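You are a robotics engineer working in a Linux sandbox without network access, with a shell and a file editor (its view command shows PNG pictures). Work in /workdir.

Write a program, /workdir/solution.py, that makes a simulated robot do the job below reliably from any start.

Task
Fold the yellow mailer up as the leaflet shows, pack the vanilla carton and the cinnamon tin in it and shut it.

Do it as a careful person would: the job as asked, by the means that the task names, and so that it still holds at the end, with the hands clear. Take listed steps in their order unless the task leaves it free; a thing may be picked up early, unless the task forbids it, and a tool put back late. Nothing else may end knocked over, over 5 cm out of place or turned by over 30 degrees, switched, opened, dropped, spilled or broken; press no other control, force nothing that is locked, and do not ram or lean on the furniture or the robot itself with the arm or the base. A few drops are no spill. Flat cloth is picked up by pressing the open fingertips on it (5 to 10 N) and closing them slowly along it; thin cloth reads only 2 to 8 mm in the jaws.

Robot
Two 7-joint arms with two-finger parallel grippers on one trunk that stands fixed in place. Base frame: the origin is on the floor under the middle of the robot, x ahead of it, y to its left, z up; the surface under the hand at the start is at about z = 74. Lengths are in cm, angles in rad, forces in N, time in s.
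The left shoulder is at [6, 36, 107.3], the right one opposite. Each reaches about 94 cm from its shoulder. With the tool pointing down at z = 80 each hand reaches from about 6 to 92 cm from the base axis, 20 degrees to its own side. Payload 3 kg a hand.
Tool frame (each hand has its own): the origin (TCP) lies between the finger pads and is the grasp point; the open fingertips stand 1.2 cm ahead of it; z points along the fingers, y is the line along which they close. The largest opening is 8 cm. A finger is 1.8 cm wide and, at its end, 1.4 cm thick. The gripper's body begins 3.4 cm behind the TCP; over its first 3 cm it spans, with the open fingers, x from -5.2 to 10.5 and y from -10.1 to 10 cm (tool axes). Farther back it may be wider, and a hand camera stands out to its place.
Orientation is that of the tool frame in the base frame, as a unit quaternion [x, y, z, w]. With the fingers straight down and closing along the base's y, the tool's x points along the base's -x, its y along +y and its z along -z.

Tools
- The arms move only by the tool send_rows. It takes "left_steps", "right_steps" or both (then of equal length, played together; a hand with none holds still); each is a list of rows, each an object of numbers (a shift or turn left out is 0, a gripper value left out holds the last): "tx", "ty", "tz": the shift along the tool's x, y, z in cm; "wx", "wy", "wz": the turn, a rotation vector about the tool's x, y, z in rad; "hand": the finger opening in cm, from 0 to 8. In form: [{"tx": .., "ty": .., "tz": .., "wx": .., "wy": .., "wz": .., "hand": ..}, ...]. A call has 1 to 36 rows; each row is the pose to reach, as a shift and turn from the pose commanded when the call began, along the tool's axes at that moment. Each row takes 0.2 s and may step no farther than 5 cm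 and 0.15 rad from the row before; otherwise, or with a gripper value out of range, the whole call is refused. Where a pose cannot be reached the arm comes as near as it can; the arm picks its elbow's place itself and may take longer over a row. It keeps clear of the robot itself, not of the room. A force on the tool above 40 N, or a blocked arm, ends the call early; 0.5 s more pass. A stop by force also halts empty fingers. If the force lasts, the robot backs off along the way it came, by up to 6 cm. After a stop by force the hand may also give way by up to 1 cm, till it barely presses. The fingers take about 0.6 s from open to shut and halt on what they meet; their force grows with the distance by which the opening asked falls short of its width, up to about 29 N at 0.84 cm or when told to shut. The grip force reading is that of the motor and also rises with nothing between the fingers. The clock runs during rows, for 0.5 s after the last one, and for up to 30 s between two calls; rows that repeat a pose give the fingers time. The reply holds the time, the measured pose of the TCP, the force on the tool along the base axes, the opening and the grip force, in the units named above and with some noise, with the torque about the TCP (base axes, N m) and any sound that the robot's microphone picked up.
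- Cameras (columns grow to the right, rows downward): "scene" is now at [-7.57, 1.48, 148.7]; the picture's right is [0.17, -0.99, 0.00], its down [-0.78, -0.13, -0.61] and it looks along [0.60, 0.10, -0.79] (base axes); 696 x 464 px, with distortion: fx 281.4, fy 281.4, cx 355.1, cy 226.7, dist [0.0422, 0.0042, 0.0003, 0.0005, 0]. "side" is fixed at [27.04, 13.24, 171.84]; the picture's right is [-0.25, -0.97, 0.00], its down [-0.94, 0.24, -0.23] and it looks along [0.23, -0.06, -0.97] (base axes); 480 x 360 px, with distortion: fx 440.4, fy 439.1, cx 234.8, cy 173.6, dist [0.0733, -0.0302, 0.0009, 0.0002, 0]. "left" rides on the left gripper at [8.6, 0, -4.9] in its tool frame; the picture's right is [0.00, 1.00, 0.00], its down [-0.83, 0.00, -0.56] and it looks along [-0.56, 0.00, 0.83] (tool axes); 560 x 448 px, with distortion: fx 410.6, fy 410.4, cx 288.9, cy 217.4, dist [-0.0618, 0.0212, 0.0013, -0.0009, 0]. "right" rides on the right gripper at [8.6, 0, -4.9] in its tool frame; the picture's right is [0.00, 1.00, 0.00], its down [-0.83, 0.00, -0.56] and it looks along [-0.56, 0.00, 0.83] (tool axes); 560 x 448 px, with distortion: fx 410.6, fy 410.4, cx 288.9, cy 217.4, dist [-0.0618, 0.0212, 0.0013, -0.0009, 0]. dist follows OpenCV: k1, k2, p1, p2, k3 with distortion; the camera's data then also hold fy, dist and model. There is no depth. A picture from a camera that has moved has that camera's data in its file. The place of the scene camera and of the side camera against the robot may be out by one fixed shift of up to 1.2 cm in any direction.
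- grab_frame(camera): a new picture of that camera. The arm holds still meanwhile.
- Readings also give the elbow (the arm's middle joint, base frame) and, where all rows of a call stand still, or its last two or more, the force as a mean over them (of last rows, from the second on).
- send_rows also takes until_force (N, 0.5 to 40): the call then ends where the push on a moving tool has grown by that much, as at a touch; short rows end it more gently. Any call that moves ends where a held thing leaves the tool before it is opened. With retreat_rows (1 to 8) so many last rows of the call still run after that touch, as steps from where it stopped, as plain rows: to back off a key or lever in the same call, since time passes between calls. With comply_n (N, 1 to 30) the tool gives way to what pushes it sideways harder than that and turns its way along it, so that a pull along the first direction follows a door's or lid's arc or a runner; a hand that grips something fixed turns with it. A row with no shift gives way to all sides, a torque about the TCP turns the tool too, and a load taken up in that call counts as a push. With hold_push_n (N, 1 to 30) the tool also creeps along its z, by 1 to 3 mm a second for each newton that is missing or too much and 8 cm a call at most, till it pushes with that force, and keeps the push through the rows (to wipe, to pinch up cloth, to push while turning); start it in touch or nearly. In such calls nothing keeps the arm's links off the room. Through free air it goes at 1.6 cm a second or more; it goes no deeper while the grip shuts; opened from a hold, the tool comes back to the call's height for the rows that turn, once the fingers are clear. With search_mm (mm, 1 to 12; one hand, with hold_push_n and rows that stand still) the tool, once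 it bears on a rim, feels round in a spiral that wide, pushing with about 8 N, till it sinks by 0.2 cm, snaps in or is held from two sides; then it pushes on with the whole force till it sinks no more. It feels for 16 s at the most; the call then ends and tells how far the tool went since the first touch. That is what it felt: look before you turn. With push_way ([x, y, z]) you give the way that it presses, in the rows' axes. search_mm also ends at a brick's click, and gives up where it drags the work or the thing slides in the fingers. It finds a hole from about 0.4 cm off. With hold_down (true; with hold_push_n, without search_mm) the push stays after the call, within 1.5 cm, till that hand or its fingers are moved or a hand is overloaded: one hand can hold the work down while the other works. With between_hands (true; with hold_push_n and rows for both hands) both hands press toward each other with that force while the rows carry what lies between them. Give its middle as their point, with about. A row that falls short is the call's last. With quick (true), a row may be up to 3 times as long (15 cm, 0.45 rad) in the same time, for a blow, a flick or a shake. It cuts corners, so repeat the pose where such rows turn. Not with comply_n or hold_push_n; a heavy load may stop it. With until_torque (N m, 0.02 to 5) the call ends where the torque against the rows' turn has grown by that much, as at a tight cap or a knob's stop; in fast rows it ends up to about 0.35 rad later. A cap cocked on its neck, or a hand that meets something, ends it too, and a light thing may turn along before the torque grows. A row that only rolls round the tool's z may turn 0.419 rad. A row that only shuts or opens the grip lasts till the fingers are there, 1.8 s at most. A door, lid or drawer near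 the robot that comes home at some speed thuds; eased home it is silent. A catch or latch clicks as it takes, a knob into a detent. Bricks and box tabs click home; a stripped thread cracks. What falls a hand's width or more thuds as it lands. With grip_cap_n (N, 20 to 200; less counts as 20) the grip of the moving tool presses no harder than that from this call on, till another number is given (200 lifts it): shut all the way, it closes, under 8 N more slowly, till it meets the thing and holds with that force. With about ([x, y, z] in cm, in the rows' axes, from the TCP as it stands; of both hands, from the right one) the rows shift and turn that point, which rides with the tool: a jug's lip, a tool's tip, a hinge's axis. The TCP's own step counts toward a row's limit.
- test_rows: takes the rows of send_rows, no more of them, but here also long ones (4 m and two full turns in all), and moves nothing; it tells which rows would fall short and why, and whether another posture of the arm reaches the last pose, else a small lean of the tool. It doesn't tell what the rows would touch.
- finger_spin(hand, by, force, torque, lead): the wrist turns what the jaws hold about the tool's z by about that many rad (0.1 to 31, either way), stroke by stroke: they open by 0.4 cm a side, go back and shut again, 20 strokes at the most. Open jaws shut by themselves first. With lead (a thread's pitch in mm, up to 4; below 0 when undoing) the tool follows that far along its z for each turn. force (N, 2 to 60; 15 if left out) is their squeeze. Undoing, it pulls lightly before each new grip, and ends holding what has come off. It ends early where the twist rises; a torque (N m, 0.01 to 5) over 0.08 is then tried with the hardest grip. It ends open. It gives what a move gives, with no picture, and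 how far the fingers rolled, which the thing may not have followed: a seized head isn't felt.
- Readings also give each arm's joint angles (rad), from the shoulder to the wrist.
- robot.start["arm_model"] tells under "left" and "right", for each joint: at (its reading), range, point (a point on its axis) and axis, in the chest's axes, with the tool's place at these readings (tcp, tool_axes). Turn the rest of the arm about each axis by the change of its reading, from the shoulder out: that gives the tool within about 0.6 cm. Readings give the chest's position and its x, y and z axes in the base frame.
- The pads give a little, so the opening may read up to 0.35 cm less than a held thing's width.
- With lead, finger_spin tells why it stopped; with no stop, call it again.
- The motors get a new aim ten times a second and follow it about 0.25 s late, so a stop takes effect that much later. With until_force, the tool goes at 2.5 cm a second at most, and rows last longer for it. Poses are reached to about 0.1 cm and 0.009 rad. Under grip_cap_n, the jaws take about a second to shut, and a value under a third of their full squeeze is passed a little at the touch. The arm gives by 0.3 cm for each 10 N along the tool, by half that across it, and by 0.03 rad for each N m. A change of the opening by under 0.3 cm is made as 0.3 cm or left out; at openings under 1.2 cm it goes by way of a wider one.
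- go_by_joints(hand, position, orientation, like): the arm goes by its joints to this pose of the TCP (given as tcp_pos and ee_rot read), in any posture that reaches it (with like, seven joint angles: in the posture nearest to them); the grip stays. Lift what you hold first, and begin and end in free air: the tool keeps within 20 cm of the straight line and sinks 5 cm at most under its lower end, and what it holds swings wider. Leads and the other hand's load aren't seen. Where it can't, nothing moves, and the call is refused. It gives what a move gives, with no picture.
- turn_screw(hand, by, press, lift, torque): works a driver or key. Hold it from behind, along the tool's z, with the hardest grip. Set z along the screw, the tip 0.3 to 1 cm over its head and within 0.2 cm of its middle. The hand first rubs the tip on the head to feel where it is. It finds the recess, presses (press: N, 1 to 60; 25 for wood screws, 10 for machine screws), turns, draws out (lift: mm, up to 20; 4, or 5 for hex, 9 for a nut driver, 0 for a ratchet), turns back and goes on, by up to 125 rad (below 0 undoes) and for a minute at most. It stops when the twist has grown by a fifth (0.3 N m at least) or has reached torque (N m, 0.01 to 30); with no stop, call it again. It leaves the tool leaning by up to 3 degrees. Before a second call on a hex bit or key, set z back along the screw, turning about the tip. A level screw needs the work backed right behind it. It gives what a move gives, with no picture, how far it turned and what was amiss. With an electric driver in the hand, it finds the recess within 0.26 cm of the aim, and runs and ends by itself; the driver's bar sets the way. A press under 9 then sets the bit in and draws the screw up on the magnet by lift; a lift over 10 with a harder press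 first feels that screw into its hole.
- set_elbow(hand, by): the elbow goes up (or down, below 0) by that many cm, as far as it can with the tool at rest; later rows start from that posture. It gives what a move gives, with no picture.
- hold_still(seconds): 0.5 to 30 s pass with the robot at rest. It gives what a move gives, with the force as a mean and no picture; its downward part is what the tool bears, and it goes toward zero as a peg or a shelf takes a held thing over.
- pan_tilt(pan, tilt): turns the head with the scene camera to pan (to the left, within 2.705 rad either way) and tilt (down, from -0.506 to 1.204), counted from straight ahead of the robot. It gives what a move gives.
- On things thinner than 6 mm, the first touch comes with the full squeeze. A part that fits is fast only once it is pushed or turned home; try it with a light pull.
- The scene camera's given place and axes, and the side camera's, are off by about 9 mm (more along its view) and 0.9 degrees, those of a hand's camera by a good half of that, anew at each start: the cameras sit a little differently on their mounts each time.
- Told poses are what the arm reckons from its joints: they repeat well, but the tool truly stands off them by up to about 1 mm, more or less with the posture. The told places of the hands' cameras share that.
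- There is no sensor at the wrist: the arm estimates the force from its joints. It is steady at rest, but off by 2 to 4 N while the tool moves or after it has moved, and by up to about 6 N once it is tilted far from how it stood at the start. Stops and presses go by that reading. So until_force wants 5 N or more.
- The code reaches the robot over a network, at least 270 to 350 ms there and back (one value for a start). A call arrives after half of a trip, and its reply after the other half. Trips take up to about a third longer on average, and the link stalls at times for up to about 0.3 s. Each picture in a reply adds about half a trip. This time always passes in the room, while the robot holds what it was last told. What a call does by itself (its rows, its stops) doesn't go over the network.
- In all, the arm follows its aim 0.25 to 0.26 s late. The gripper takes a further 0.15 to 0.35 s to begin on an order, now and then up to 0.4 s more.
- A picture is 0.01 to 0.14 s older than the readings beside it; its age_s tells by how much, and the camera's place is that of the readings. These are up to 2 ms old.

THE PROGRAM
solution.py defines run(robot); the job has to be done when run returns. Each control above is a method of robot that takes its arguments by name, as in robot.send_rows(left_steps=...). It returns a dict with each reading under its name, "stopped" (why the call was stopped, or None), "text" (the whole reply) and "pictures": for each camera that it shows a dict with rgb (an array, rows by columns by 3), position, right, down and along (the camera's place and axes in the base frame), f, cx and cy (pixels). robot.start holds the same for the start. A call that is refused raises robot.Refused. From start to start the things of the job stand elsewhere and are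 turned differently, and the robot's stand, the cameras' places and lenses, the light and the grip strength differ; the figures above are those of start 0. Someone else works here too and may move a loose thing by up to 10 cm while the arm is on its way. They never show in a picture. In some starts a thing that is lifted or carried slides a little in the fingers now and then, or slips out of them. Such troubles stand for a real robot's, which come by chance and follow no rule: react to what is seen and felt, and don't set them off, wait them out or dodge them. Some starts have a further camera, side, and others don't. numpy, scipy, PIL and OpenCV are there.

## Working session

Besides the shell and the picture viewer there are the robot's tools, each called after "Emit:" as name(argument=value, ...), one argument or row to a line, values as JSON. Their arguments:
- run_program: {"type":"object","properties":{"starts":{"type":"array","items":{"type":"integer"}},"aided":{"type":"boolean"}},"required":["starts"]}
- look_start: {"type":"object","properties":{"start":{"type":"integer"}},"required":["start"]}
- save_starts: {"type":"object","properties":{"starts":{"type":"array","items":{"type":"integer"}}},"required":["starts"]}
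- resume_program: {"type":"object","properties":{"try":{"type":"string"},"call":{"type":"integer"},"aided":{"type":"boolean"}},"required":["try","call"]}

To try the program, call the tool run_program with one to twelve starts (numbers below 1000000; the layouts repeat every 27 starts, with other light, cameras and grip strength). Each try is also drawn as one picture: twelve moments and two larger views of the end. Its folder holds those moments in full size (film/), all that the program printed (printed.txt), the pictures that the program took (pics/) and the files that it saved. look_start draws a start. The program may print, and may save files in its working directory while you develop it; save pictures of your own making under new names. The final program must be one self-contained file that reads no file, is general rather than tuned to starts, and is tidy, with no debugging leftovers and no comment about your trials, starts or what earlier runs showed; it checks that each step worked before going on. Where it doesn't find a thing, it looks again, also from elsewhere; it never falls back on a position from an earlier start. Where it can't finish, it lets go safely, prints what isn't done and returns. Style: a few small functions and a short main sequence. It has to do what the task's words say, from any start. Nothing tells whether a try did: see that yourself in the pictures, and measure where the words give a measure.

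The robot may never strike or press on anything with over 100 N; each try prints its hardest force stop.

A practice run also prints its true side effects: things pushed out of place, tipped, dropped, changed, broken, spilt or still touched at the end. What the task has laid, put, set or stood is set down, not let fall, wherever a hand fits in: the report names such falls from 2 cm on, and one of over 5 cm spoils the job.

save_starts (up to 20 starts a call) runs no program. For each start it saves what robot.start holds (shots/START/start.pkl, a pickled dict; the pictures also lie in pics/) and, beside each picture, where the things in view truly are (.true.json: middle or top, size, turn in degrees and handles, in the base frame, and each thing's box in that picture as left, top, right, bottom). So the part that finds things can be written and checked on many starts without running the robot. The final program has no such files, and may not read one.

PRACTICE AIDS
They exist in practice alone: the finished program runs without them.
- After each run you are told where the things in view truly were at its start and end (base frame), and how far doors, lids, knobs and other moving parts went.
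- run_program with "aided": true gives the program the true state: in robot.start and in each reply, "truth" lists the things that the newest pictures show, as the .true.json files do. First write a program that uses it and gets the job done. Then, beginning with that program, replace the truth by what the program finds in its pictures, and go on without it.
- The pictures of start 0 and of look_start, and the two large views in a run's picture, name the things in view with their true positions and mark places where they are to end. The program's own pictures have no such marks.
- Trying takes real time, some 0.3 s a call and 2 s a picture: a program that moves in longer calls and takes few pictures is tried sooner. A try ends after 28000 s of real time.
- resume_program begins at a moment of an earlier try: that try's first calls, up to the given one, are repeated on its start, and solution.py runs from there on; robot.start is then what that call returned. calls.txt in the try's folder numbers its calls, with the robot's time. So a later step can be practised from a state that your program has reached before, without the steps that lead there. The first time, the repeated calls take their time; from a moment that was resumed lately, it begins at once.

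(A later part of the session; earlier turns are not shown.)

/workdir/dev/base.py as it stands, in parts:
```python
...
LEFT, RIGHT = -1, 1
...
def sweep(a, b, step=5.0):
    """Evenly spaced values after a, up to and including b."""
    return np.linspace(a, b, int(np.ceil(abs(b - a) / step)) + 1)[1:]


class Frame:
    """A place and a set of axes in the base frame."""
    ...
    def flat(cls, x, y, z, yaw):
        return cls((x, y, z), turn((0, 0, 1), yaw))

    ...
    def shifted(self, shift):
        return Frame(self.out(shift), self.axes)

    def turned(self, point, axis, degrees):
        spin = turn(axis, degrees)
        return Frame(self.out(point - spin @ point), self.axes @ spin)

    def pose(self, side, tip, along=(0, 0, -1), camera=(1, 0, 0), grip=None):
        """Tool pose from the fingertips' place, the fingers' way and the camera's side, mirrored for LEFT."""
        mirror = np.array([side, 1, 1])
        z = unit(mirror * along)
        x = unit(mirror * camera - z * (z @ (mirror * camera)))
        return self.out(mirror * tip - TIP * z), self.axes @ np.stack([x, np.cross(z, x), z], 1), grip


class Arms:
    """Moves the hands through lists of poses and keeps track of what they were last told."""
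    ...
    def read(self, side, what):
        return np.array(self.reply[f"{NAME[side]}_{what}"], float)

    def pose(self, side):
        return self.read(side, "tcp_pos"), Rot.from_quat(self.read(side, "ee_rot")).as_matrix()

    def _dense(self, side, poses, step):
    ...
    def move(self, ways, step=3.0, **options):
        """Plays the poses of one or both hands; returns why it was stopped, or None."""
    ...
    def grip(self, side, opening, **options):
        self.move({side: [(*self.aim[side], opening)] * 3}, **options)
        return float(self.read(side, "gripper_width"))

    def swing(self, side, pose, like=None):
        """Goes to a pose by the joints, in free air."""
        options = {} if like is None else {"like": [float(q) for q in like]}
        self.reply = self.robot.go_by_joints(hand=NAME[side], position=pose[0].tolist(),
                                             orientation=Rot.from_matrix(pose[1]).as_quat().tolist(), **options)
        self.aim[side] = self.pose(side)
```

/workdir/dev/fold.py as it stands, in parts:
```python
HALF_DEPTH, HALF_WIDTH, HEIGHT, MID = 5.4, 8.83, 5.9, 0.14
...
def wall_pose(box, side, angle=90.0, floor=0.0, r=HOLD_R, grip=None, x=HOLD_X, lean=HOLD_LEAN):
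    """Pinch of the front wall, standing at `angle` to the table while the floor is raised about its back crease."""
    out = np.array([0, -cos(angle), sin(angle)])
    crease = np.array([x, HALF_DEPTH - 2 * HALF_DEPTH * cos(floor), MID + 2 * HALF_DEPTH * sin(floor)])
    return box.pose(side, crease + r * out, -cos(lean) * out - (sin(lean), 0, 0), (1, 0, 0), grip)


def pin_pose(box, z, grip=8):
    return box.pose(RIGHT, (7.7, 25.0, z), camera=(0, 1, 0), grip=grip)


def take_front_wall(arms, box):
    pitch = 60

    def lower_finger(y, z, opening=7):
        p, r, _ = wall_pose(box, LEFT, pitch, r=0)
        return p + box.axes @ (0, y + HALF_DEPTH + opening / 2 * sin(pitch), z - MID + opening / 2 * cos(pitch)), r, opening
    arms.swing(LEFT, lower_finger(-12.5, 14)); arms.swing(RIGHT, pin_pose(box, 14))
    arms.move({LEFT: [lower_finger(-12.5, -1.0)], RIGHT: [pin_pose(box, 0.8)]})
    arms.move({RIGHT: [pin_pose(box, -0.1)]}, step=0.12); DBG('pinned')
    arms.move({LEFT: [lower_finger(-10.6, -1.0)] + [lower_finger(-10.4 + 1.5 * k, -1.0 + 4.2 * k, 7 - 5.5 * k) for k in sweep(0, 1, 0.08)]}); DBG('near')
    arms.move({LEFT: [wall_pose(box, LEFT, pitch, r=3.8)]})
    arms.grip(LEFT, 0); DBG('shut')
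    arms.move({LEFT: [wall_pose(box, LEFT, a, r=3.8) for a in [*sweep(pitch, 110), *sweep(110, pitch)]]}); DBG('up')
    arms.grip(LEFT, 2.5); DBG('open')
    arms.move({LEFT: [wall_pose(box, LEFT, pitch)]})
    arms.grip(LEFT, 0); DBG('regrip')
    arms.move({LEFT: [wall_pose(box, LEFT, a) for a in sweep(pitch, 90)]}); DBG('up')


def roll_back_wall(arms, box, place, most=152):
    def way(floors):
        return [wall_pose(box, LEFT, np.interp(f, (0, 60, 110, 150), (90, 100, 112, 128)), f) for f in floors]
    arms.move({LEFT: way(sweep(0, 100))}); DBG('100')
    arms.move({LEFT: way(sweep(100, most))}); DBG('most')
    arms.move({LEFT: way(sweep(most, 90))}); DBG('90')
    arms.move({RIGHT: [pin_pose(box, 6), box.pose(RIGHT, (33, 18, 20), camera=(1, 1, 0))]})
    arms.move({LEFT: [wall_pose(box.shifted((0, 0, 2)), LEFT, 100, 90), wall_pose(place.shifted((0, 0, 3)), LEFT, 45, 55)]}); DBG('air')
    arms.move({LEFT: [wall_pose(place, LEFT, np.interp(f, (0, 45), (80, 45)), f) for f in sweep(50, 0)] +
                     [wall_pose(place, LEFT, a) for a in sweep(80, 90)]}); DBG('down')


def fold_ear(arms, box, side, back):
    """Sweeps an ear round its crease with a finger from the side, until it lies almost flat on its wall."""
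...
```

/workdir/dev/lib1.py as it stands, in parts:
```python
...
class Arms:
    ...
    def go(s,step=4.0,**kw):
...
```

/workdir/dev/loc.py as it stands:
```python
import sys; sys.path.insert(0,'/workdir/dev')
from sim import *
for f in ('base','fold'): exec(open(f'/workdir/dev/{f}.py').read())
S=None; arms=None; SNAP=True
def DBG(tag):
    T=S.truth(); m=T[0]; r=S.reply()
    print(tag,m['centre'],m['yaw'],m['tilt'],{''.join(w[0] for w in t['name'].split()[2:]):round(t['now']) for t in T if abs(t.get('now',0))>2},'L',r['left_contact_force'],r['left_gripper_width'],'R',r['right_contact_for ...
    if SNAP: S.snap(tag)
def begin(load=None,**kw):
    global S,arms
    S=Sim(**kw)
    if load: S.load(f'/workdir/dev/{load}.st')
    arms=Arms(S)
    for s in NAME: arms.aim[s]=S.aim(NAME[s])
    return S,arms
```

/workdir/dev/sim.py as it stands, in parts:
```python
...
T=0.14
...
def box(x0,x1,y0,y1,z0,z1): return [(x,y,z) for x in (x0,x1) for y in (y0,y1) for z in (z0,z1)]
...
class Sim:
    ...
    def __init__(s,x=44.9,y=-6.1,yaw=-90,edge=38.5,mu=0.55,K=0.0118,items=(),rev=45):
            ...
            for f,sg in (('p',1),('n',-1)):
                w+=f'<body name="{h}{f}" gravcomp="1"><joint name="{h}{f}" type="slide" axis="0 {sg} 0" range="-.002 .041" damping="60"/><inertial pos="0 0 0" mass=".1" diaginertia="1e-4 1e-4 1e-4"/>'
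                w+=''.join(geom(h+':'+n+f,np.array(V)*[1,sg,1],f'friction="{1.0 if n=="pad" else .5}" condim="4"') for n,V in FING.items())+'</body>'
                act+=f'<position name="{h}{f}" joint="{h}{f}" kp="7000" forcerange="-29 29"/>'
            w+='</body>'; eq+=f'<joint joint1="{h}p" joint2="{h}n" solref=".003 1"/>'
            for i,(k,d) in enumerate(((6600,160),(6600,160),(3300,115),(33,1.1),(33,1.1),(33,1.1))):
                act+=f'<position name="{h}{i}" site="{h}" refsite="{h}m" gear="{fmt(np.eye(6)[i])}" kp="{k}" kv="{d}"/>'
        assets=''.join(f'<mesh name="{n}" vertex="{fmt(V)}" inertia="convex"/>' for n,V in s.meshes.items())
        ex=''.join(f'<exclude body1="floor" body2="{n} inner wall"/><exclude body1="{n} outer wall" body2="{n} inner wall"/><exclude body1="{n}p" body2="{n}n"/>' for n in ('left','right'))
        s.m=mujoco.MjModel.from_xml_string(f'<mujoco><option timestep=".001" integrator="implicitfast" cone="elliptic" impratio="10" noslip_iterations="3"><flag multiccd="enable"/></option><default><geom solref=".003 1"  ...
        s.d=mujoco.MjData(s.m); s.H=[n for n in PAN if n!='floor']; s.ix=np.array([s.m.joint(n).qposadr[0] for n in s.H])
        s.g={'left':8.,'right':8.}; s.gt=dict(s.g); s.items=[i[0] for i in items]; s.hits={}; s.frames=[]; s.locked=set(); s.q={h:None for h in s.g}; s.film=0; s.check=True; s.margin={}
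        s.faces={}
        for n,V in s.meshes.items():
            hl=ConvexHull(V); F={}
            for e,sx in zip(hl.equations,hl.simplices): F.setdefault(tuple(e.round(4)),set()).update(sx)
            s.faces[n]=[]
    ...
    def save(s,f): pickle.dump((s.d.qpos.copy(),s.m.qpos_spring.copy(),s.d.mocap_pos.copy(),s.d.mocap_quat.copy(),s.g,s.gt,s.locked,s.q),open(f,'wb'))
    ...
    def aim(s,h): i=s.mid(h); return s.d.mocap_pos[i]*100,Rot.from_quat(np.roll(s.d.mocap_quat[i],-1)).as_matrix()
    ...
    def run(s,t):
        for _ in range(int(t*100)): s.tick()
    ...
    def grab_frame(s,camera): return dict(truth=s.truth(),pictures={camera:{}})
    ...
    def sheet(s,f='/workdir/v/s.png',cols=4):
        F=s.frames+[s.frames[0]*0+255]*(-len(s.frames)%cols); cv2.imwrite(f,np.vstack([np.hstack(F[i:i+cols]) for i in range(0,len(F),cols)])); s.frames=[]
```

View /workdir/v/s.png

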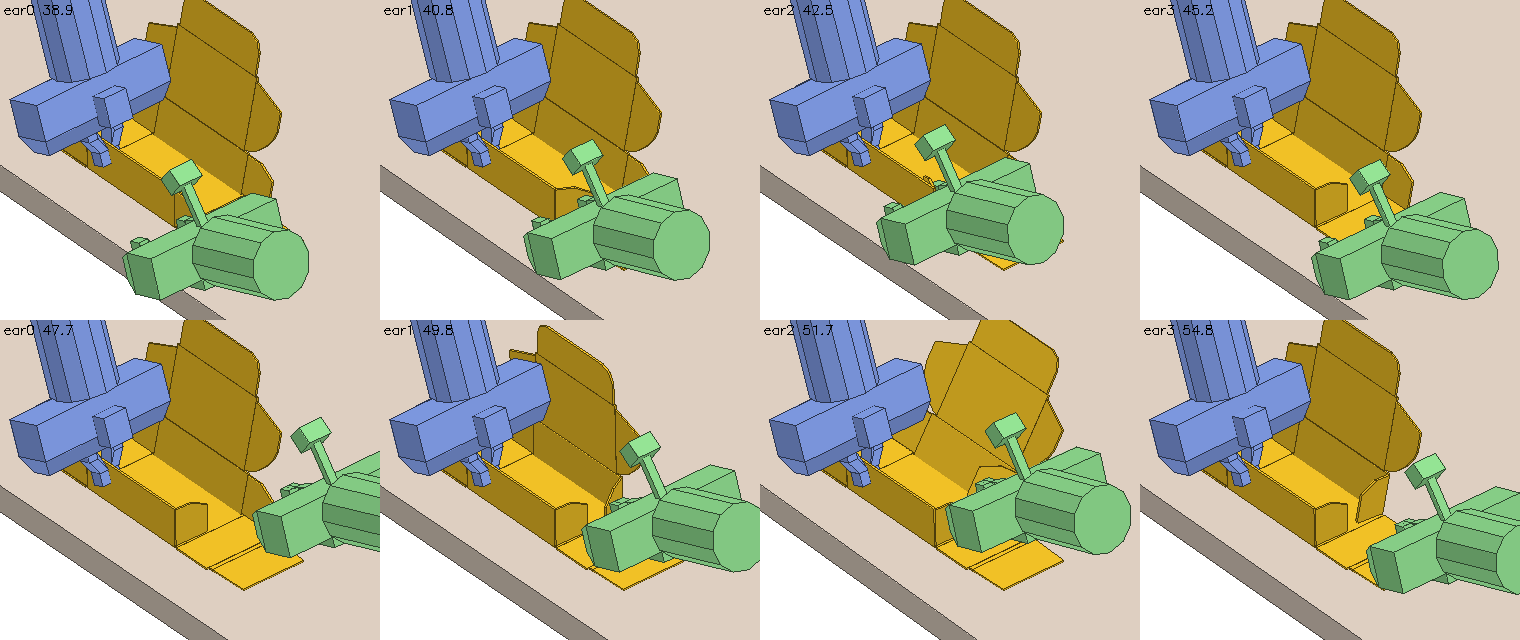

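```bash
cd /workdir; sed -i 's|<exclude body1="{n}p" body2="{n}n"/>||' dev/sim.py; cat >> dev/fold.py <<'E'


def side_pose(box, side, y=-8.0, z=14.0, grip=6):
    return box.pose(side, (24, y, z), (-cos(25), 0, -sin(25)), (0, 0, 1), grip)


def hand_over(arms, box, side):
    """The hand of this side takes the front wall, and the other lets go."""
    arms.swing(side, wall_pose(box.shifted((6 * side, -2, 8)), side, r=9))
    arms.move({side: [wall_pose(box, side, r=9, grip=3), wall_pose(box, side)]})
    arms.grip(side, 0); DBG('both')
    arms.grip(-side, 3)
    arms.move({-side: [wall_pose(box, -side, r=9), wall_pose(box.shifted((-10 * side, -3, 8)), -side, r=9)]}); DBG('handed')


def tip_outer_wall(arms, box, side, most=70):
    """Rolls the box onto this side's outer wall and back, which leaves that wall raised."""
    crease = np.array([side * HALF_WIDTH, 0, MID])
    way = lambda angles: [wall_pose(box.turned(crease, (0, side, 0), a), -side) for a in angles]
    arms.move({-side: way(sweep(0, most))}); DBG('tipped')
    arms.move({-side: way(sweep(most, 0))}); DBG('back')


def roll_inner_wall(arms, box, side):
    """One finger keeps the outer wall upright while the other rolls the inner wall over and down to its slots."""
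    def clamp(x, z, tilt, opening, y=-0.6):
        middle = (x - opening / 2 * cos(tilt), y, z + opening / 2 * sin(tilt))
        return box.pose(side, middle, (-sin(tilt), 0, -cos(tilt)), (0, -1, 0), opening)

    def lift(angle, r, tilt, opening):
        x, z = HALF_WIDTH + r * cos(angle), r * sin(angle)
        return clamp(x + opening * cos(tilt), z - opening * sin(tilt), tilt, opening)
    arms.swing(side, clamp(27, 16, 45, 0))
    arms.move({side: [clamp(25, 5, 45, 0), clamp(19.3, 3.6, 45, 0)]}); DBG('under')
    arms.move({side: [lift(a, 10.3, 50, np.interp(a, (30, 60), (0, 6))) for a in sweep(25, 85)]}); DBG('raised')
    arms.move({side: [clamp(9.2, 5.0, 52, 6)]}, step=1); DBG('45')
    arms.move({side: [clamp(9.1, 4.8, t, np.interp(t, (20, 52), (4.5, 6))) for t in sweep(52, 20)]}); DBG('90')
    arms.move({side: [clamp(9.1, 3.0, 0, 4.3)]}, step=1); DBG('135')
    arms.move({side: [clamp(9.1, np.interp(w, (2, 4.3), (1.9, 3)), 0, w) for w in sweep(4.3, 1.5, 0.4)]}); DBG('170')
    arms.move({side: [clamp(8.49, 1.9, 0, 0)] * 4}); DBG('shut')
    arms.grip(side, 3)
    arms.move({side: [clamp(10, 9, 0, 3), clamp(20, 16, 0, 3)]}); DBG('out')
E
cat > dev/t3.py <<'E'
exec(open('/workdir/dev/loc.py').read())
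begin('b'); place=Frame.flat(52,-5.4,74,-90); S.views=((20,25,(380,320),8,(0,0,6)),)
p,R=arms.aim[LEFT]; place=Frame.flat(52,-6.1,74,-90); 
S.d.qpos[1]-=0.007; S.run(0.3)
SNAP=False
arms.move({RIGHT:[side_pose(place,RIGHT)]})
hand_over(arms,place,RIGHT)
arms.swing(LEFT,side_pose(place,LEFT))
fold_ear(arms,place,LEFT,False); fold_ear(arms,place,LEFT,True)
arms.move({LEFT:[side_pose(place,LEFT),side_pose(place.shifted((-12,0,15)),LEFT)]}); S.save('/workdir/dev/c.st')
SNAP=True;S.views=((-10,15,(380,320),8,(-5,0,8)),)
tip_outer_wall(arms,place,LEFT); roll_inner_wall(arms,place,LEFT)
S.save('/workdir/dev/d.st')
S.sheet()
E
python3 dev/t3.py | grep -v 'ear[012]' | cut -c1-260
```

```text
both [51.96, -6.02, 74.14] -89.6 0 {'fw': 90, 'bw': 78, 'rfe': 87, 'rbe': 82} L [1.5, 1.1, 3.9] 0.27 R [-1.5, -0.1, -0.0] 0.27
      hits {'l:padp>fw': 12, 'l:padn>fw': 12, 'r:padp>fw': 12, 'r:padn>fw': 11} {'right': 0.37}
handed [52.0, -6.03, 74.16] -89.8 0 {'fw': 90, 'bw': 78, 'rfe': 87, 'rbe': 82} L [0.0, 0.0, 0.0] 3.0 R [-0.2, 0.7, 1.2] 0.27
      hits {'l:padp>fw': 10, 'l:padn>fw': 10, 'r:padp>fw': 11, 'r:padn>fw': 10} {'left': 0.44}
      hits {'r:padp>fw': 11, 'r:padn>fw': 11} {'left': 0.41}
      hits {'r:padp>fw': 12, 'r:padn>fw': 13, 'l:sln>lfe': 0, 'l:padn>lfe': 2} {'left': 0.57}
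      hits {'l:padn>lfe': 3, 'r:padp>fw': 11, 'r:padn>fw': 12} {'left': 0.72}
ear3 [52.0, -6.03, 74.15] -89.8 0 {'fw': 90, 'bw': 78, 'lfe': 92, 'rfe': 87, 'rbe': 82} L [0.0, 0.0, 0.0] 6.0 R [-0.2, 0.7, 1.2] 0.27
      hits {'l:padn>lfe': 3, 'r:padp>fw': 13, 'r:padn>fw': 12} {'left': 0.64}
      hits {'r:padp>fw': 11, 'r:padn>fw': 11} {'left': 0.7}
      hits {'r:padp>fw': 11, 'r:padn>fw': 11, 'l:padp>lbe': 2, 'r:body>l': 0} {'left': 0.84}
      hits {'l:padp>lbe': 1, 'r:padp>fw': 26, 'r:padn>fw': 28, 'l:padn>lbe': 7, 'r:body>l': 0, 'l:body>llw': 3} {'left': 0.83}
ear3 [52.03, -6.06, 74.15] -90.2 0 {'fw': 90, 'bw': 78, 'lfe': 92, 'lbe': 88, 'llw': 4, 'rfe': 87, 'rbe': 82} L [0.0, 0.0, 0.0] -0.0 R [-0.6, -0.3, 1.2] 0.27
      hits {'l:body>llw': 2, 'l:padn>lbe': 3, 'r:padp>fw': 25, 'r:padn>fw': 26} {'left': 0.84}
tipped [52.04, -0.28, 82.43] -90.4 70 {'fw': 89, 'bw': 79, 'lfe': 92, 'lbe': 88, 'llw': 4, 'low': 70, 'rfe': 88, 'rbe': 82} L [0.0, 0.0, 0.0] 6.0 R [-0.1, -0.5, 3.7] 0.27
      hits {'r:padp>fw': 10, 'r:padn>fw': 10} {'left': 0.39, 'right': 0.53}
back [52.05, -6.06, 74.15] -90.3 0 {'fw': 90, 'bw': 78, 'lfe': 92, 'lbe': 88, 'llw': 4, 'low': 35, 'rfe': 87, 'rbe': 82} L [0.0, 0.0, 0.0] 6.0 R [-0.2, -0.8, 1.2] 0.27
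      hits {'r:padp>fw': 11, 'r:padn>fw': 11} {'right': 0.52}
under [52.03, -6.04, 74.15] -90.1 0 {'fw': 90, 'bw': 78, 'lfe': 92, 'lbe': 88, 'llw': 4, 'low': 35, 'rfe': 87, 'rbe': 82} L [0.0, 0.0, 0.0] -0.0 R [-0.8, -0.2, 1.3] 0.27
      hits {'r:padp>fw': 10, 'r:padn>fw': 10} {'left': 0.58}
raised [52.03, -6.04, 74.17] -90.1 0 {'fw': 90, 'bw': 78, 'lfe': 92, 'lbe': 88, 'llw': 4, 'low': 70, 'lwt': 24, 'liw': 20, 'rfe': 87, 'rbe': 82} L [0.0, 0.7, -0.3] 5.99 R [-0.4, -0.8, 1.4] 0.27
      hits {'r:padp>fw': 9, 'r:padn>fw': 9, 'l:sln>liw': 0, 'l:padn>liw': 1} {'left': 0.72}
45 [52.02, -6.04, 74.14] -90.1 0 {'fw': 90, 'bw': 78, 'lfe': 92, 'lbe': 89, 'llw': 4, 'low': 88, 'lwt': 28, 'liw': 23, 'rfe': 87, 'rbe': 82} L [-1.0, 1.3, 1.5] 6.01 R [-0.5, -0.4, 1.1] 0.27
      hits {'l:padn>liw': 1, 'r:padp>fw': 9, 'r:padn>fw': 9, 'l:padp>low': 1} {'left': 0.77}
90 [52.03, -6.04, 74.14] -90.1 0 {'fw': 90, 'bw': 79, 'lfe': 92, 'lbe': 94, 'llw': 4, 'low': 89, 'lwt': 51, 'liw': 44, 'rfe': 87, 'rbe': 82} L [-0.4, 0.9, 1.4] 4.49 R [-0.3, -0.1, 1.5] 0.27
      hits {'l:padp>low': 2, 'l:padn>liw': 1, 'r:padp>fw': 9, 'r:padn>fw': 9} {'left': 0.84}
135 [52.03, -6.03, 74.14] -90.1 0 {'fw': 90, 'bw': 79, 'lfe': 92, 'lbe': 91, 'llw': 4, 'low': 89, 'lwt': 48, 'liw': 87, 'rfe': 87, 'rbe': 82} L [-0.1, 0.6, 4.1] 4.31 R [-0.4, 0.5, 2.2] 0.27
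      hits {'l:padn>liw': 2, 'l:padp>low': 2, 'r:padp>fw': 10, 'r:padn>fw': 9} {'left': 0.87}
170 [52.04, -5.99, 74.14] -90.0 0 {'fw': 90, 'bw': 78, 'lfe': 89, 'lbe': 90, 'llw': 4, 'low': 89, 'lwt': 48, 'liw': 119, 'rfe': 87, 'rbe': 82} L [0.9, -9.2, 6.3] 1.8 R [0.9, 3.0, 6.4] 0.27
      hits {'l:padp>low': 9, 'l:padn>liw': 8, 'r:padp>fw': 9, 'r:padn>fw': 10} {'left': 0.93}
shut [52.03, -6.12, 74.14] -90.2 0 {'fw': 90, 'bw': 80, 'lfe': 89, 'lbe': 89, 'llw': 4, 'low': 89, 'lwt': 75, 'liw': 106, 'rfe': 87, 'rbe': 82} L [1.6, 1.7, 4.9] 0.88 R [-1.0, -5.4, 2.2] 0.27 left
      hits {'l:padp>low': 17, 'l:padn>liw': 14, 'r:padp>fw': 10, 'r:padn>fw': 10} {'left': 0.92}
out [51.99, -5.98, 74.14] -89.6 0 {'fw': 90, 'bw': 80, 'lfe': 92, 'lbe': 89, 'llw': 4, 'low': 88, 'lwt': 66, 'liw': 87, 'rfe': 87, 'rbe': 82} L [0.0, 0.0, 0.0] 3.0 R [0.0, -1.3, 4.2] 0.27 left
      hits {'l:padp>low': 17, 'l:padn>liw': 14, 'r:padp>fw': 11, 'r:padn>fw': 11} {'left': 0.69}
```

View /workdir/v/s.png

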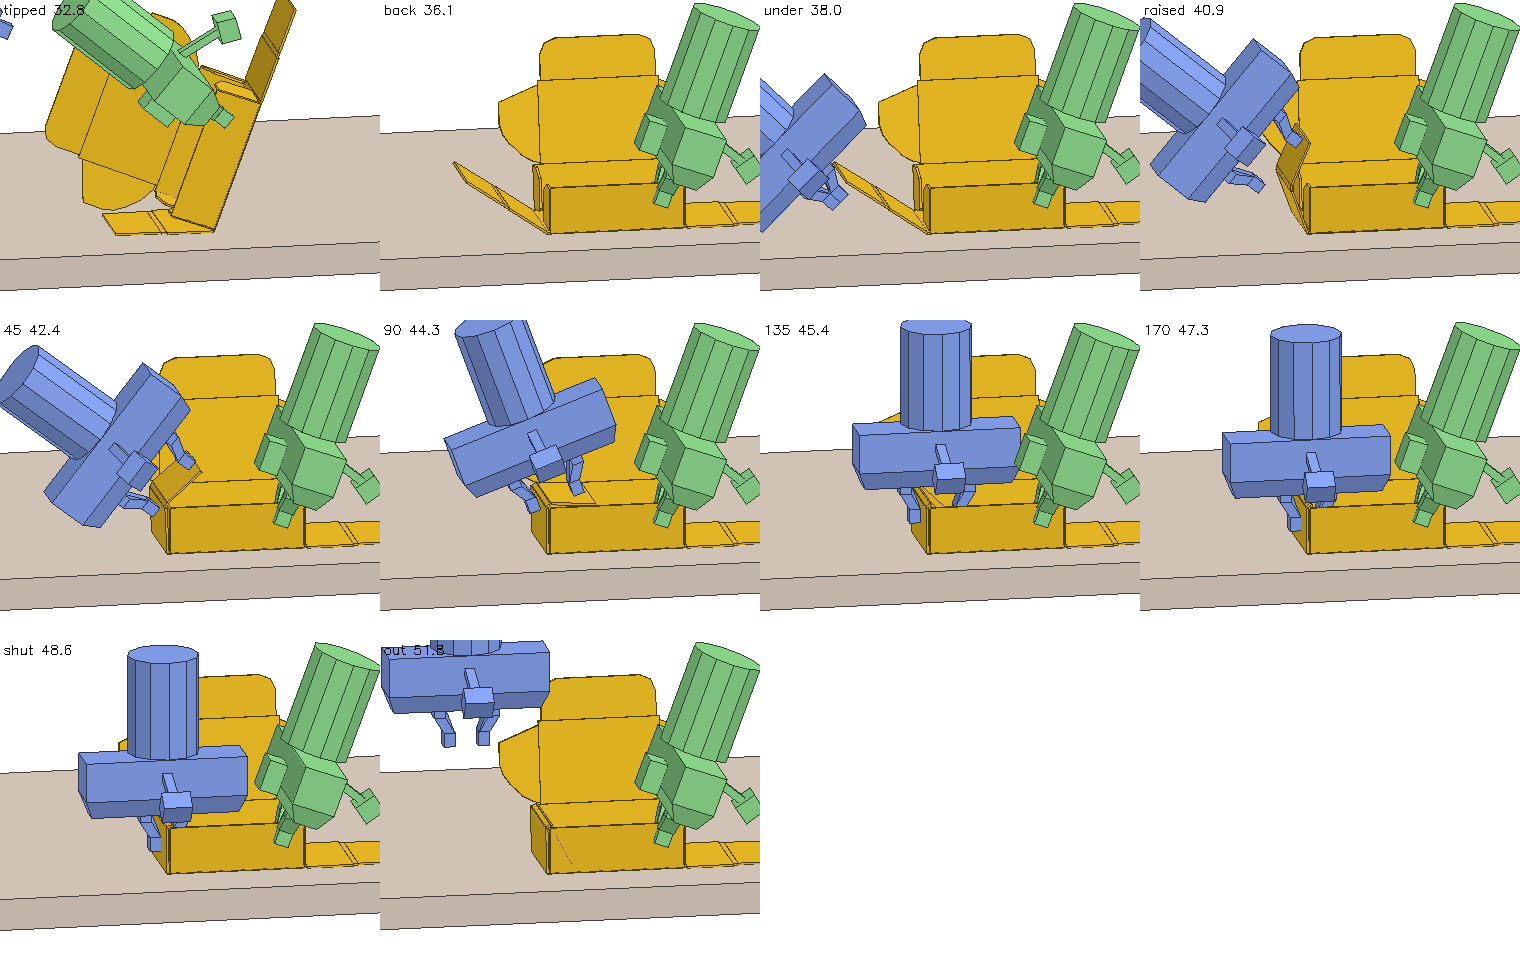

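```bash
cd /workdir
python3 - <<'E'
s=open('dev/fold.py').read()
s=s.replace("""    arms.swing(LEFT, lower_finger(-12.5, 14)); arms.swing(RIGHT, pin_pose(box, 14))
""","""    arms.move({LEFT: [lower_finger(-12.5, 14)], RIGHT: [rest_pose(box, RIGHT, (1, 0, 0)), pin_pose(box, 14)]})
""")
s=s.replace("""    arms.move({RIGHT: [pin_pose(box, 6), box.pose(RIGHT, (33, 18, 20), camera=(1, 1, 0))]})
""","""    arms.move({RIGHT: [pin_pose(box, 6), box.pose(RIGHT, (33, 22, 20), camera=(1, 1, 0)), rest_pose(box, RIGHT, (1, -1, 0))]})
""")
s=s.replace("def pin_pose","""def rest_pose(box, side, camera=(0, -1, 0)):
    return box.pose(side, (38, 0, 22), camera=camera)


def pin_pose""")
s=s.replace("""    arms.swing(side, wall_pose(box.shifted((6 * side, -2, 8)), side, r=9))
    arms.move({side: [wall_pose(box, side, r=9, grip=3), wall_pose(box, side)]})""","""    arms.move({side: [rest_pose(box, side), wall_pose(box.shifted((10 * side, -3, 8)), side, r=9, grip=3),
                      wall_pose(box, side, r=9), wall_pose(box, side)]})""")
s=s.replace("wall_pose(box.shifted((-10 * side, -3, 8)), -side, r=9)]})","wall_pose(box.shifted((-10 * side, -3, 8)), -side, r=9), rest_pose(box, -side)]})")
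s=s.replace("""    arms.swing(side, clamp(27, 16, 45, 0))
    arms.move({side: [clamp(25, 5""","""    arms.move({side: [clamp(28, 14, 45, 0), clamp(25, 5""")
s=s.replace("clamp(20, 16, 0, 3)]})","clamp(20, 16, 0, 3), rest_pose(box, side)]})")
s+='''

def fold_ears(arms, box, side):
    arms.move({side: [rest_pose(box, side), side_pose(box, side)]})
    fold_ear(arms, box, side, False)
    fold_ear(arms, box, side, True)
    arms.move({side: [side_pose(box, side, 0), rest_pose(box, side)]})
'''
open('dev/fold.py','w').write(s)
E
cat > dev/dbg.py <<'E'
import pickle
ARMS=None; QUIET=(); LAST={}
def DBG(tag,cam='side'):
    if tag in QUIET: return
    r=ARMS.robot.grab_frame(camera=cam); T=r['truth']; T=T if isinstance(T,list) else T['things']; q=ARMS.reply
    m=[t for t in T if t['name']=='yellow mailer']; a={''.join(w[0] for w in t['name'].split()[2:]):round(t['now']) for t in T if 'now' in t and 'mailer' in t['name']}
    ch=' '.join(f'{k}={v}' for k,v in sorted(a.items()) if abs(v-LAST.get(k,0))>1); LAST.update({k:v for k,v in a.items() if abs(v-LAST.get(k,0))>1})
    f=lambda h:'%s %s'%(np.round(q[h+'_contact_force']).astype(int).tolist(),q[h+'_gripper_width'])
    print(tag,*([m[0]['centre'],m[0]['yaw'],m[0]['tilt']] if m else []),ch,'L',f('left'),'R',f('right'),*[l[:120] for l in q['text'].split('\n') if 'click' in l or 'sound' in l or 'thud' in l or 'crack' in l])
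def SHOT(name,cam):
    r=ARMS.robot.grab_frame(camera=cam); p=r['pictures'][cam]; p['truth']=r.get('truth'); pickle.dump(p,open(name+'.pkl','wb'))
E
cat > dev/mk.sh <<'E'
cd /workdir; cat dev/base.py dev/fold.py dev/dbg.py - > solution.py
E
sh dev/mk.sh <<'E'
def run(robot):
    global ARMS,QUIET
    arms=ARMS=Arms(robot); box=Frame.flat(44.9,-6.1,74,-90); place=Frame.flat(52,-6.1,74,-90); QUIET=('ear0','ear1')
    take_front_wall(arms,box); roll_back_wall(arms,box,place)
    fold_ears(arms,place,RIGHT)
E
```

```text
(no output)
```

Emit:
resume_program(
  try="014_start22",
  call=7,
  aided=true,
)

```text
start 22: the program ran to its end; ended at 101 s after 44 calls; force stops 0; side effects: none; picture: runs/018_start22/film.png
truly, at the start (base frame, cm): yellow mailer middle [51.7, -6.1, 74.1], turned -86.0 degrees; vanilla carton middle [58.1, 21.1, 74.8], turned 19.0 degrees; yellow mailer inside top [52.1, -6.1, 74.3], turned -86.0 degrees; cinnamon tin middle [72.9, -24.5, 74.8], turned -99.0 degrees; yellow mailer left inner wall middle [50.4, 12.2, 74.1], turned to 0.0 degrees (shut 90.0, open 0.0); yellow mailer left wall top middle [50.7, 9.0, 74.1], turned to 0.0 degrees (shut 90.0, open 0.0); yellow mailer right inner wall middle [52.9, -24.4, 74.1], turned to 0.0 degrees (shut 90.0, open 0.0); yellow mailer left back ear middle [59.1, 5.3, 74.1], turned to 0.0 degrees (shut 90.0, open 0.0); yellow mailer right wall top middle [52.7, -21.1, 74.1], turned to 0.0 degrees (shut 90.0, open 0.0); yellow mailer left outer wall middle [50.9, 5.7, 74.1], turned to -0.0 degrees (shut 90.0, open 0.0); yellow mailer right back ear middle [60.6, -16.4, 74.1], turned to 0.0 degrees (shut 90.0, open 0.0); yellow mailer right outer wall middle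 [52.4, -17.9, 74.1], turned to -0.0 degrees (shut 90.0, open 0.0); yellow mailer left lid wing middle [67.6, 4.9, 74.1], turned to 0.0 degrees (shut 90.0, open 0.0); yellow mailer right lid wing middle [68.9, -14.8, 74.1], turned to 0.0 degrees (shut 90.0, open 0.0); yellow mailer left front ear middle [42.7, 4.2, 74.1], turned to -0.0 degrees (shut 90.0, open 0.0); yellow mailer right front ear middle [44.2, -17.5, 74.1], turned to -0.0 degrees (shut 90.0, open 0.0)
truly, at the end (base frame, cm): yellow mailer middle [44.9, -6.1, 74.2], turned -90.0 degrees; vanilla carton middle [58.1, 21.1, 74.8], turned 19.0 degrees; yellow mailer inside top [45.3, -6.1, 74.3], turned -90.0 degrees; cinnamon tin middle [72.9, -24.5, 74.8], turned -99.0 degrees; yellow mailer left outer wall middle [44.9, 5.7, 74.2], turned to -0.0 degrees (shut 90.0, open 0.0); yellow mailer left front ear middle [36.7, 4.7, 74.1], turned to 0.0 degrees (shut 90.0, open 0.0); yellow mailer front wall middle [36.6, -6.1, 74.1], turned to -0.0 degrees (shut 90.0, open 0.0); yellow mailer left wall top middle [44.9, 9.0, 74.2], turned to -0.0 degrees (shut 90.0, open 0.0); yellow mailer left back ear middle [53.1, 4.8, 74.2], turned to 0.0 degrees (shut 90.0, open 0.0); yellow mailer back wall middle [53.3, -6.1, 74.2], turned to -0.0 degrees (shut 90.0, open 0.0); yellow mailer left inner wall middle [44.9, 12.2, 74.2], turned to 0.0 degrees (shut 90.0, open 0.0); yellow mailer right front ear middle [36.7, -17.0, 74.2], turned to 0.0 degrees (shut 90.0, open 0.0); yellow mailer right outer wall middle [44.9, -17.9, 74.2], turned to 0.0 degrees (shut 90.0, open 0.0); shredding drum middle [57.5, -54.5, 79.5], turned -90.0 degrees; yellow mailer left lid wing middle [61.5, 3.8, 74.2], turned to 0.0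 degrees (shut 90.0, open 0.0); yellow mailer right back ear middle [53.1, -17.0, 74.2], turned to 0.0 degrees (shut 90.0, open 0.0)
truly, parts that move: yellow mailer left inner wall turns from 90 (shut) to 0 (open) degrees: 0 at the start, 0 to 0 on the way, 0 at the end; yellow mailer left wall top turns from 90 (shut) to 0 (open) degrees: 0 at the start, 0 to 0 on the way, -0 at the end; yellow mailer right inner wall turns from 90 (shut) to 0 (open) degrees: 0 at the start, 0 to 0 on the way, 0 at the end; yellow mailer left back ear turns from 90 (shut) to 0 (open) degrees: 0 at the start, 0 to 0 on the way, 0 at the end; yellow mailer right wall top turns from 90 (shut) to 0 (open) degrees: 0 at the start, 0 to 0 on the way, -0 at the end; yellow mailer left outer wall turns from 90 (shut) to 0 (open) degrees: -0 at the start, -0 to -0 on the way, -0 at the end; yellow mailer right back ear turns from 90 (shut) to 0 (open) degrees: 0 at the start, 0 to 0 on the way, 0 at the end; yellow mailer right outer wall turns from 90 (shut) to 0 (open) degrees: -0 at the start, -0 to -0 on the way, 0 at the end
-1, 2] 7.03 R [-2, -2, 8] 7.98
  ! 34.3 ['left hand out of reach, approached as far as the arm can: row 1 (row 1: joint 6 at its end (1 is at the shoulder); short by 2.0 cm and 0.0 rad)']
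near [44.9, -6.1, 74.2] -90.0 0  L [-1, -1, 3] 7.03 R [-1, -2, 8] 7.98
  ! 35.9 ['left hand out of reach, approached as far as the arm can: row 1 (row 1: joint 6 at its end (1 is at the shoulder); short by 1.8 cm and 0.0 rad)']
shut [44.9, -6.1, 74.2] -90.0 0  L [0, 1, 2] 0.0 R [-1, -2, 9] 7.98
  ! 41.9 ['left hand out of reach, approached as far as the arm can: row 9 (row 9: joint 3, 6 at its end (1 is at the shoulder); short by 0.7 cm and 0.122 rad)']
up [44.9, -6.1, 74.2] -90.0 0  L [-2, -1, -2] 0.0 R [-1, -2, 9] 7.98
open [44.9, -6.1, 74.2] -90.0 0  L [-1, -1, -2] 2.49 R [-1, -2, 9] 7.98
  ! 47.0 ['left hand out of reach, approached as far as the arm can: row 5 (row 5: joint 6 at its end (1 is at the shoulder); short by 0.4 cm and 0.087 rad)']
regrip [45.0, -6.1, 74.2] -90.0 0  L [0, -1, 1] 0.0 R [0, 0, 9] 8.01
up [45.0, -6.1, 74.2] -90.0 0  L [-2, -1, -1] 0.0 R [0, 0, 8] 8.01
  ! 54.4 ['left hand out of reach, approached as far as the arm can: row 4 (row 4: joint 3, 6 at its end (1 is at the shoulder); short by 1.0 cm and 0.017 rad)']
100 [45.0, -6.1, 74.2] -90.0 0  L [-2, -1, 0] 0.0 R [-1, -2, 9] 7.98
  ! 56.0 ['left hand out of reach, approached as far as the arm can: row 1 (row 1: joint 3, 6 at its end (1 is at the shoulder); short by 2.6 cm and 0.052 rad)']
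most [45.0, -6.1, 74.2] -90.0 0  L [-1, -1, 0] 0.0 R [-1, -2, 9] 7.98
  ! 57.6 ['left hand out of reach, approached as far as the arm can: row 1 (row 1: joint 3, 6 at its end (1 is at the shoulder); short by 2.6 cm and 0.07 rad)']
90 [45.0, -6.1, 74.2] -90.0 0  L [-1, -1, 0] 0.0 R [0, -2, 9] 7.98
  ! 65.2 ['left hand out of reach, approached as far as the arm can: row 1 (row 1: joint 3, 6 at its end (1 is at the shoulder); short by 2.7 cm and 0.035 rad)']
air [44.9, -6.1, 74.2] -90.0 0  L [-2, -1, -1] 0.0 R [1, 0, -1] 8.01
  ! 67.4 ['left hand out of reach, approached as far as the arm can: row 3 (row 3: joint 3 at its end (1 is at the shoulder); short by 1.0 cm and 0.122 rad)']
down [44.9, -6.1, 74.2] -90.0 0  L [-1, -1, 0] 0.0 R [0, 1, 0] 8.01
ear2 [44.9, -6.1, 74.2] -90.0 0  L [0, -1, 0] 0.0 R [0, 3, 1] 5.99
ear3 [44.9, -6.1, 74.2] -90.0 0  L [0, -1, 0] 0.0 R [-1, 6, 0] 5.99
ear2 [44.9, -6.1, 74.2] -90.0 0  L [0, -1, 0] 0.0 R [-2, 4, 1] 0.0
ear3 [44.9, -6.1, 74.2] -90.0 0  L [0, -1, 0] 0.0 R [-2, 6, 2] 0.0
```

```bash
cd /workdir; head -5 runs/018_start22/printed.txt | cut -c1-300; python3 - <<'E'
import sys; sys.path.insert(0,'dev'); import kin, numpy as np
np.set_printoptions(precision=2,suppress=True)
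for h in ('left','right'):
    m=kin.MODEL[h]; print(h,np.array(m['range']).T,np.array(m['at'])); print(np.c_[np.array(m['point']),np.array(m['axis'])]); print(m['tcp'])
E
```

```text
  ! 20.4 ['left hand out of reach, approached as far as the arm can: row 3 (row 3: joint 6 at its end (1 is at the shoulder); short by 0.7 cm and 0.0 rad)']
pinned [44.9, -6.1, 74.2] -90.0 0  L [-1, -1, 2] 7.03 R [-2, -2, 8] 7.98
  ! 34.3 ['left hand out of reach, approached as far as the arm can: row 1 (row 1: joint 6 at its end (1 is at the shoulder); short by 2.0 cm and 0.0 rad)']
near [44.9, -6.1, 74.2] -90.0 0  L [-1, -1, 3] 7.03 R [-1, -2, 8] 7.98
  ! 35.9 ['left hand out of reach, approached as far as the arm can: row 1 (row 1: joint 6 at its end (1 is at the shoulder); short by 1.8 cm and 0.0 rad)']
left [[-2.86 -1.73 -2.86  0.1  -2.86 -0.58 -3.65]
 [ 2.86  1.73  2.86  3.04  2.86  3.12  2.08]] [ 0.03 -0.07 -0.    2.17 -0.    1.05  0.02]
[[ 6.   36.    0.    0.    0.   -1.  ]
 [ 6.   36.    0.    0.03  1.    0.  ]
 [ 3.82 36.06 31.52  0.07 -0.   -1.  ]
 [12.05 35.87 32.09  0.02  1.   -0.  ]
 [49.39 35.01 19.96 -0.86  0.02  0.5 ]
 [49.39 35.01 19.96  0.02  1.    0.  ]
 [58.18 34.8   9.26  0.   -0.    1.  ]]
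[58.18, 34.81, -0.74]
right [[-2.86 -1.73 -2.86  0.1  -2.86 -0.58 -3.65]
 [ 2.86  1.73  2.86  3.04  2.86  3.12  2.08]] [ 0.28  0.05  0.09  2.21 -0.    0.89  0.36]
[[  6.   -36.     0.     0.     0.     1.  ]
 [  6.   -36.     0.    -0.27   0.96   0.  ]
 [  7.39 -35.61  31.57   0.04   0.01   1.  ]
 [ 15.1  -32.69  31.19  -0.35   0.94   0.  ]
 [ 47.81 -20.26  13.35   0.72   0.28  -0.63]
 [ 47.81 -20.26  13.35  -0.36   0.93   0.  ]
 [ 56.02 -17.12   2.65  -0.    -0.    -1.  ]]
[56.02, -17.13, -7.35]
```

```bash
cd /workdir; sh dev/mk.sh <<'E'
def run(robot):
    arms=Arms(robot); log=[]
    box=Frame.flat(44.9,-6.1,80,-90); place=Frame.flat(52,-6.1,80,-90)
    def go(side,poses):
        rows=arms._dense(side,poses,3.0)
        for i in range(0,len(rows),4):
            q0=arms.read(side,'joint angles'); t=arms.move({side:rows[i:i+4]},step=3.1)
            log.append((side,q0,rows[i:i+4],arms.read(side,'joint angles'),t,arms.read(side,'elbow')))
    for s in (LEFT,RIGHT):
        go(s,[rest_pose(box,s),wall_pose(box,s,60,lean=0,x=3),wall_pose(box,s,128,150,lean=0,x=3),wall_pose(place,s),wall_pose(place.turned(np.array([-s*8.8,0,0]),(0,-s,0),60),s),wall_pose(place,s),rest_pose(box,s),side_pose(place,s),side_pose(place,s,8,8),rest_pose(box,s)])
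        go(s,[arms.aim[s]+(None,)]*12)
        q0=arms.read(s,'joint angles'); e0=arms.read(s,'elbow'); arms.reply=robot.set_elbow(hand=NAME[s],by=-10); print(q0,e0,arms.read(s,'joint angles'),arms.read(s,'elbow'))
        go(s,[arms.aim[s]+(None,)]*8+[rest_pose(box.shifted((0,10,0)),s),rest_pose(box,s)])
    pickle.dump(log,open('log.pkl','wb'))
E
```

```text
(no output)
```

Emit:
run_program(
  starts=[22],
)

```text
start 22: the program ran to its end; ended at 115 s after 66 calls; force stops 0; side effects: none; picture: runs/019_start22/film.png
truly, at the start (base frame, cm): yellow mailer middle [51.7, -6.1, 74.1], turned -86.0 degrees; vanilla carton middle [58.1, 21.1, 74.8], turned 19.0 degrees; yellow mailer inside top [52.1, -6.1, 74.3], turned -86.0 degrees; cinnamon tin middle [72.9, -24.5, 74.8], turned -99.0 degrees; yellow mailer left inner wall middle [50.4, 12.2, 74.1], turned to 0.0 degrees (shut 90.0, open 0.0); yellow mailer left wall top middle [50.7, 9.0, 74.1], turned to 0.0 degrees (shut 90.0, open 0.0); yellow mailer right inner wall middle [52.9, -24.4, 74.1], turned to 0.0 degrees (shut 90.0, open 0.0); yellow mailer left back ear middle [59.1, 5.3, 74.1], turned to 0.0 degrees (shut 90.0, open 0.0); yellow mailer right wall top middle [52.7, -21.1, 74.1], turned to 0.0 degrees (shut 90.0, open 0.0); yellow mailer left outer wall middle [50.9, 5.7, 74.1], turned to -0.0 degrees (shut 90.0, open 0.0); yellow mailer right back ear middle [60.6, -16.4, 74.1], turned to 0.0 degrees (shut 90.0, open 0.0); yellow mailer right outer wall middle [52.4, -17.9, 74.1], turned to -0.0 degrees (shut 90.0, open 0.0); yellow mailer left lid wing middle [67.6, 4.9, 74.1], turned to 0.0 degrees (shut 90.0, open 0.0); yellow mailer right lid wing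 middle [68.9, -14.8, 74.1], turned to 0.0 degrees (shut 90.0, open 0.0); yellow mailer left front ear middle [42.7, 4.2, 74.1], turned to -0.0 degrees (shut 90.0, open 0.0); yellow mailer right front ear middle [44.2, -17.5, 74.1], turned to -0.0 degrees (shut 90.0, open 0.0)
truly, at the end (base frame, cm): yellow mailer middle [51.7, -6.1, 74.1], turned -86.0 degrees; vanilla carton middle [58.1, 21.1, 74.8], turned 19.0 degrees; yellow mailer inside top [52.1, -6.1, 74.3], turned -86.0 degrees; cinnamon tin middle [72.9, -24.5, 74.8], turned -99.0 degrees; shredding drum middle [57.5, -54.5, 79.5], turned -90.0 degrees; yellow dish middle [47.0, -54.0, 76.1], turned -90.0 degrees; grater column middle [48.5, -66.0, 77.7], turned -90.0 degrees; grater housing middle [67.5, -54.0, 79.0], turned -90.0 degrees; yellow mailer left inner wall middle [50.4, 12.2, 74.1], turned to 0.0 degrees (shut 90.0, open 0.0); yellow mailer right inner wall middle [52.9, -24.4, 74.1], turned to 0.0 degrees (shut 90.0, open 0.0); yellow mailer left wall top middle [50.7, 9.0, 74.1], turned to 0.0 degrees (shut 90.0, open 0.0); yellow mailer right wall top middle [52.7, -21.1, 74.1], turned to 0.0 degrees (shut 90.0, open 0.0); heat dial middle [70.5, 38.5, 74.8], turned -90.0 degrees; yellow mailer right front ear middle [44.2, -17.5, 74.1], turned to -0.0 degrees (shut 90.0, open 0.0); yellow mailer left outer wall middle [50.9, 5.7, 74.1], turned to -0.0 degrees (shut 90.0, open 0.0); yellow mailer right outer wall middle [52.4, -17.9, 74.1], turned to -0.0 degrees (shut 90.0, open 0.0)
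truly, parts that move: yellow mailer left inner wall turns from 90 (shut) to 0 (open) degrees: 0 at the start, 0 to 0 on the way, 0 at the end; yellow mailer left wall top turns from 90 (shut) to 0 (open) degrees: 0 at the start, 0 to 0 on the way, 0 at the end; yellow mailer right inner wall turns from 90 (shut) to 0 (open) degrees: 0 at the start, 0 to 0 on the way, 0 at the end; yellow mailer left back ear turns from 90 (shut) to 0 (open) degrees: 0 at the start, 0 to 0 on the way, 0 at the end; yellow mailer right wall top turns from 90 (shut) to 0 (open) degrees: 0 at the start, 0 to 0 on the way, 0 at the end; yellow mailer left outer wall turns from 90 (shut) to 0 (open) degrees: -0 at the start, -0 to -0 on the way, -0 at the end; yellow mailer right back ear turns from 90 (shut) to 0 (open) degrees: 0 at the start, 0 to 0 on the way, 0 at the end; yellow mailer right outer wall turns from 90 (shut) to 0 (open) degrees: -0 at the start, -0 to -0 on the way, -0 at the end
  ! 19.8 ['left hand out of reach, approached as far as the arm can: row 2 (row 2: the arm would meet the other arm; short by 0.5 cm and 0.035 rad)']
  ! 20.9 ['left hand out of reach, approached as far as the arm can: row 1 (row 1: the arm would meet the other arm; short by 1.4 cm and 0.105 rad)']
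[-0.653 -0.581  0.731  2.606  0.443  1.038 -0.237] [ -0.41  24.19 137.08] [-1.127 -1.014  1.091  2.55   0.883  1.349 -0.592] [  2.01  10.4  127.2 ]
[-2.423  0.641  2.264  2.574 -0.553  1.079  0.237] [ -0.91 -50.4  135.8 ] [-2.07   1.033  2.026  2.527 -0.911  1.37   0.52 ] [  0.39 -61.78 126.61]
```

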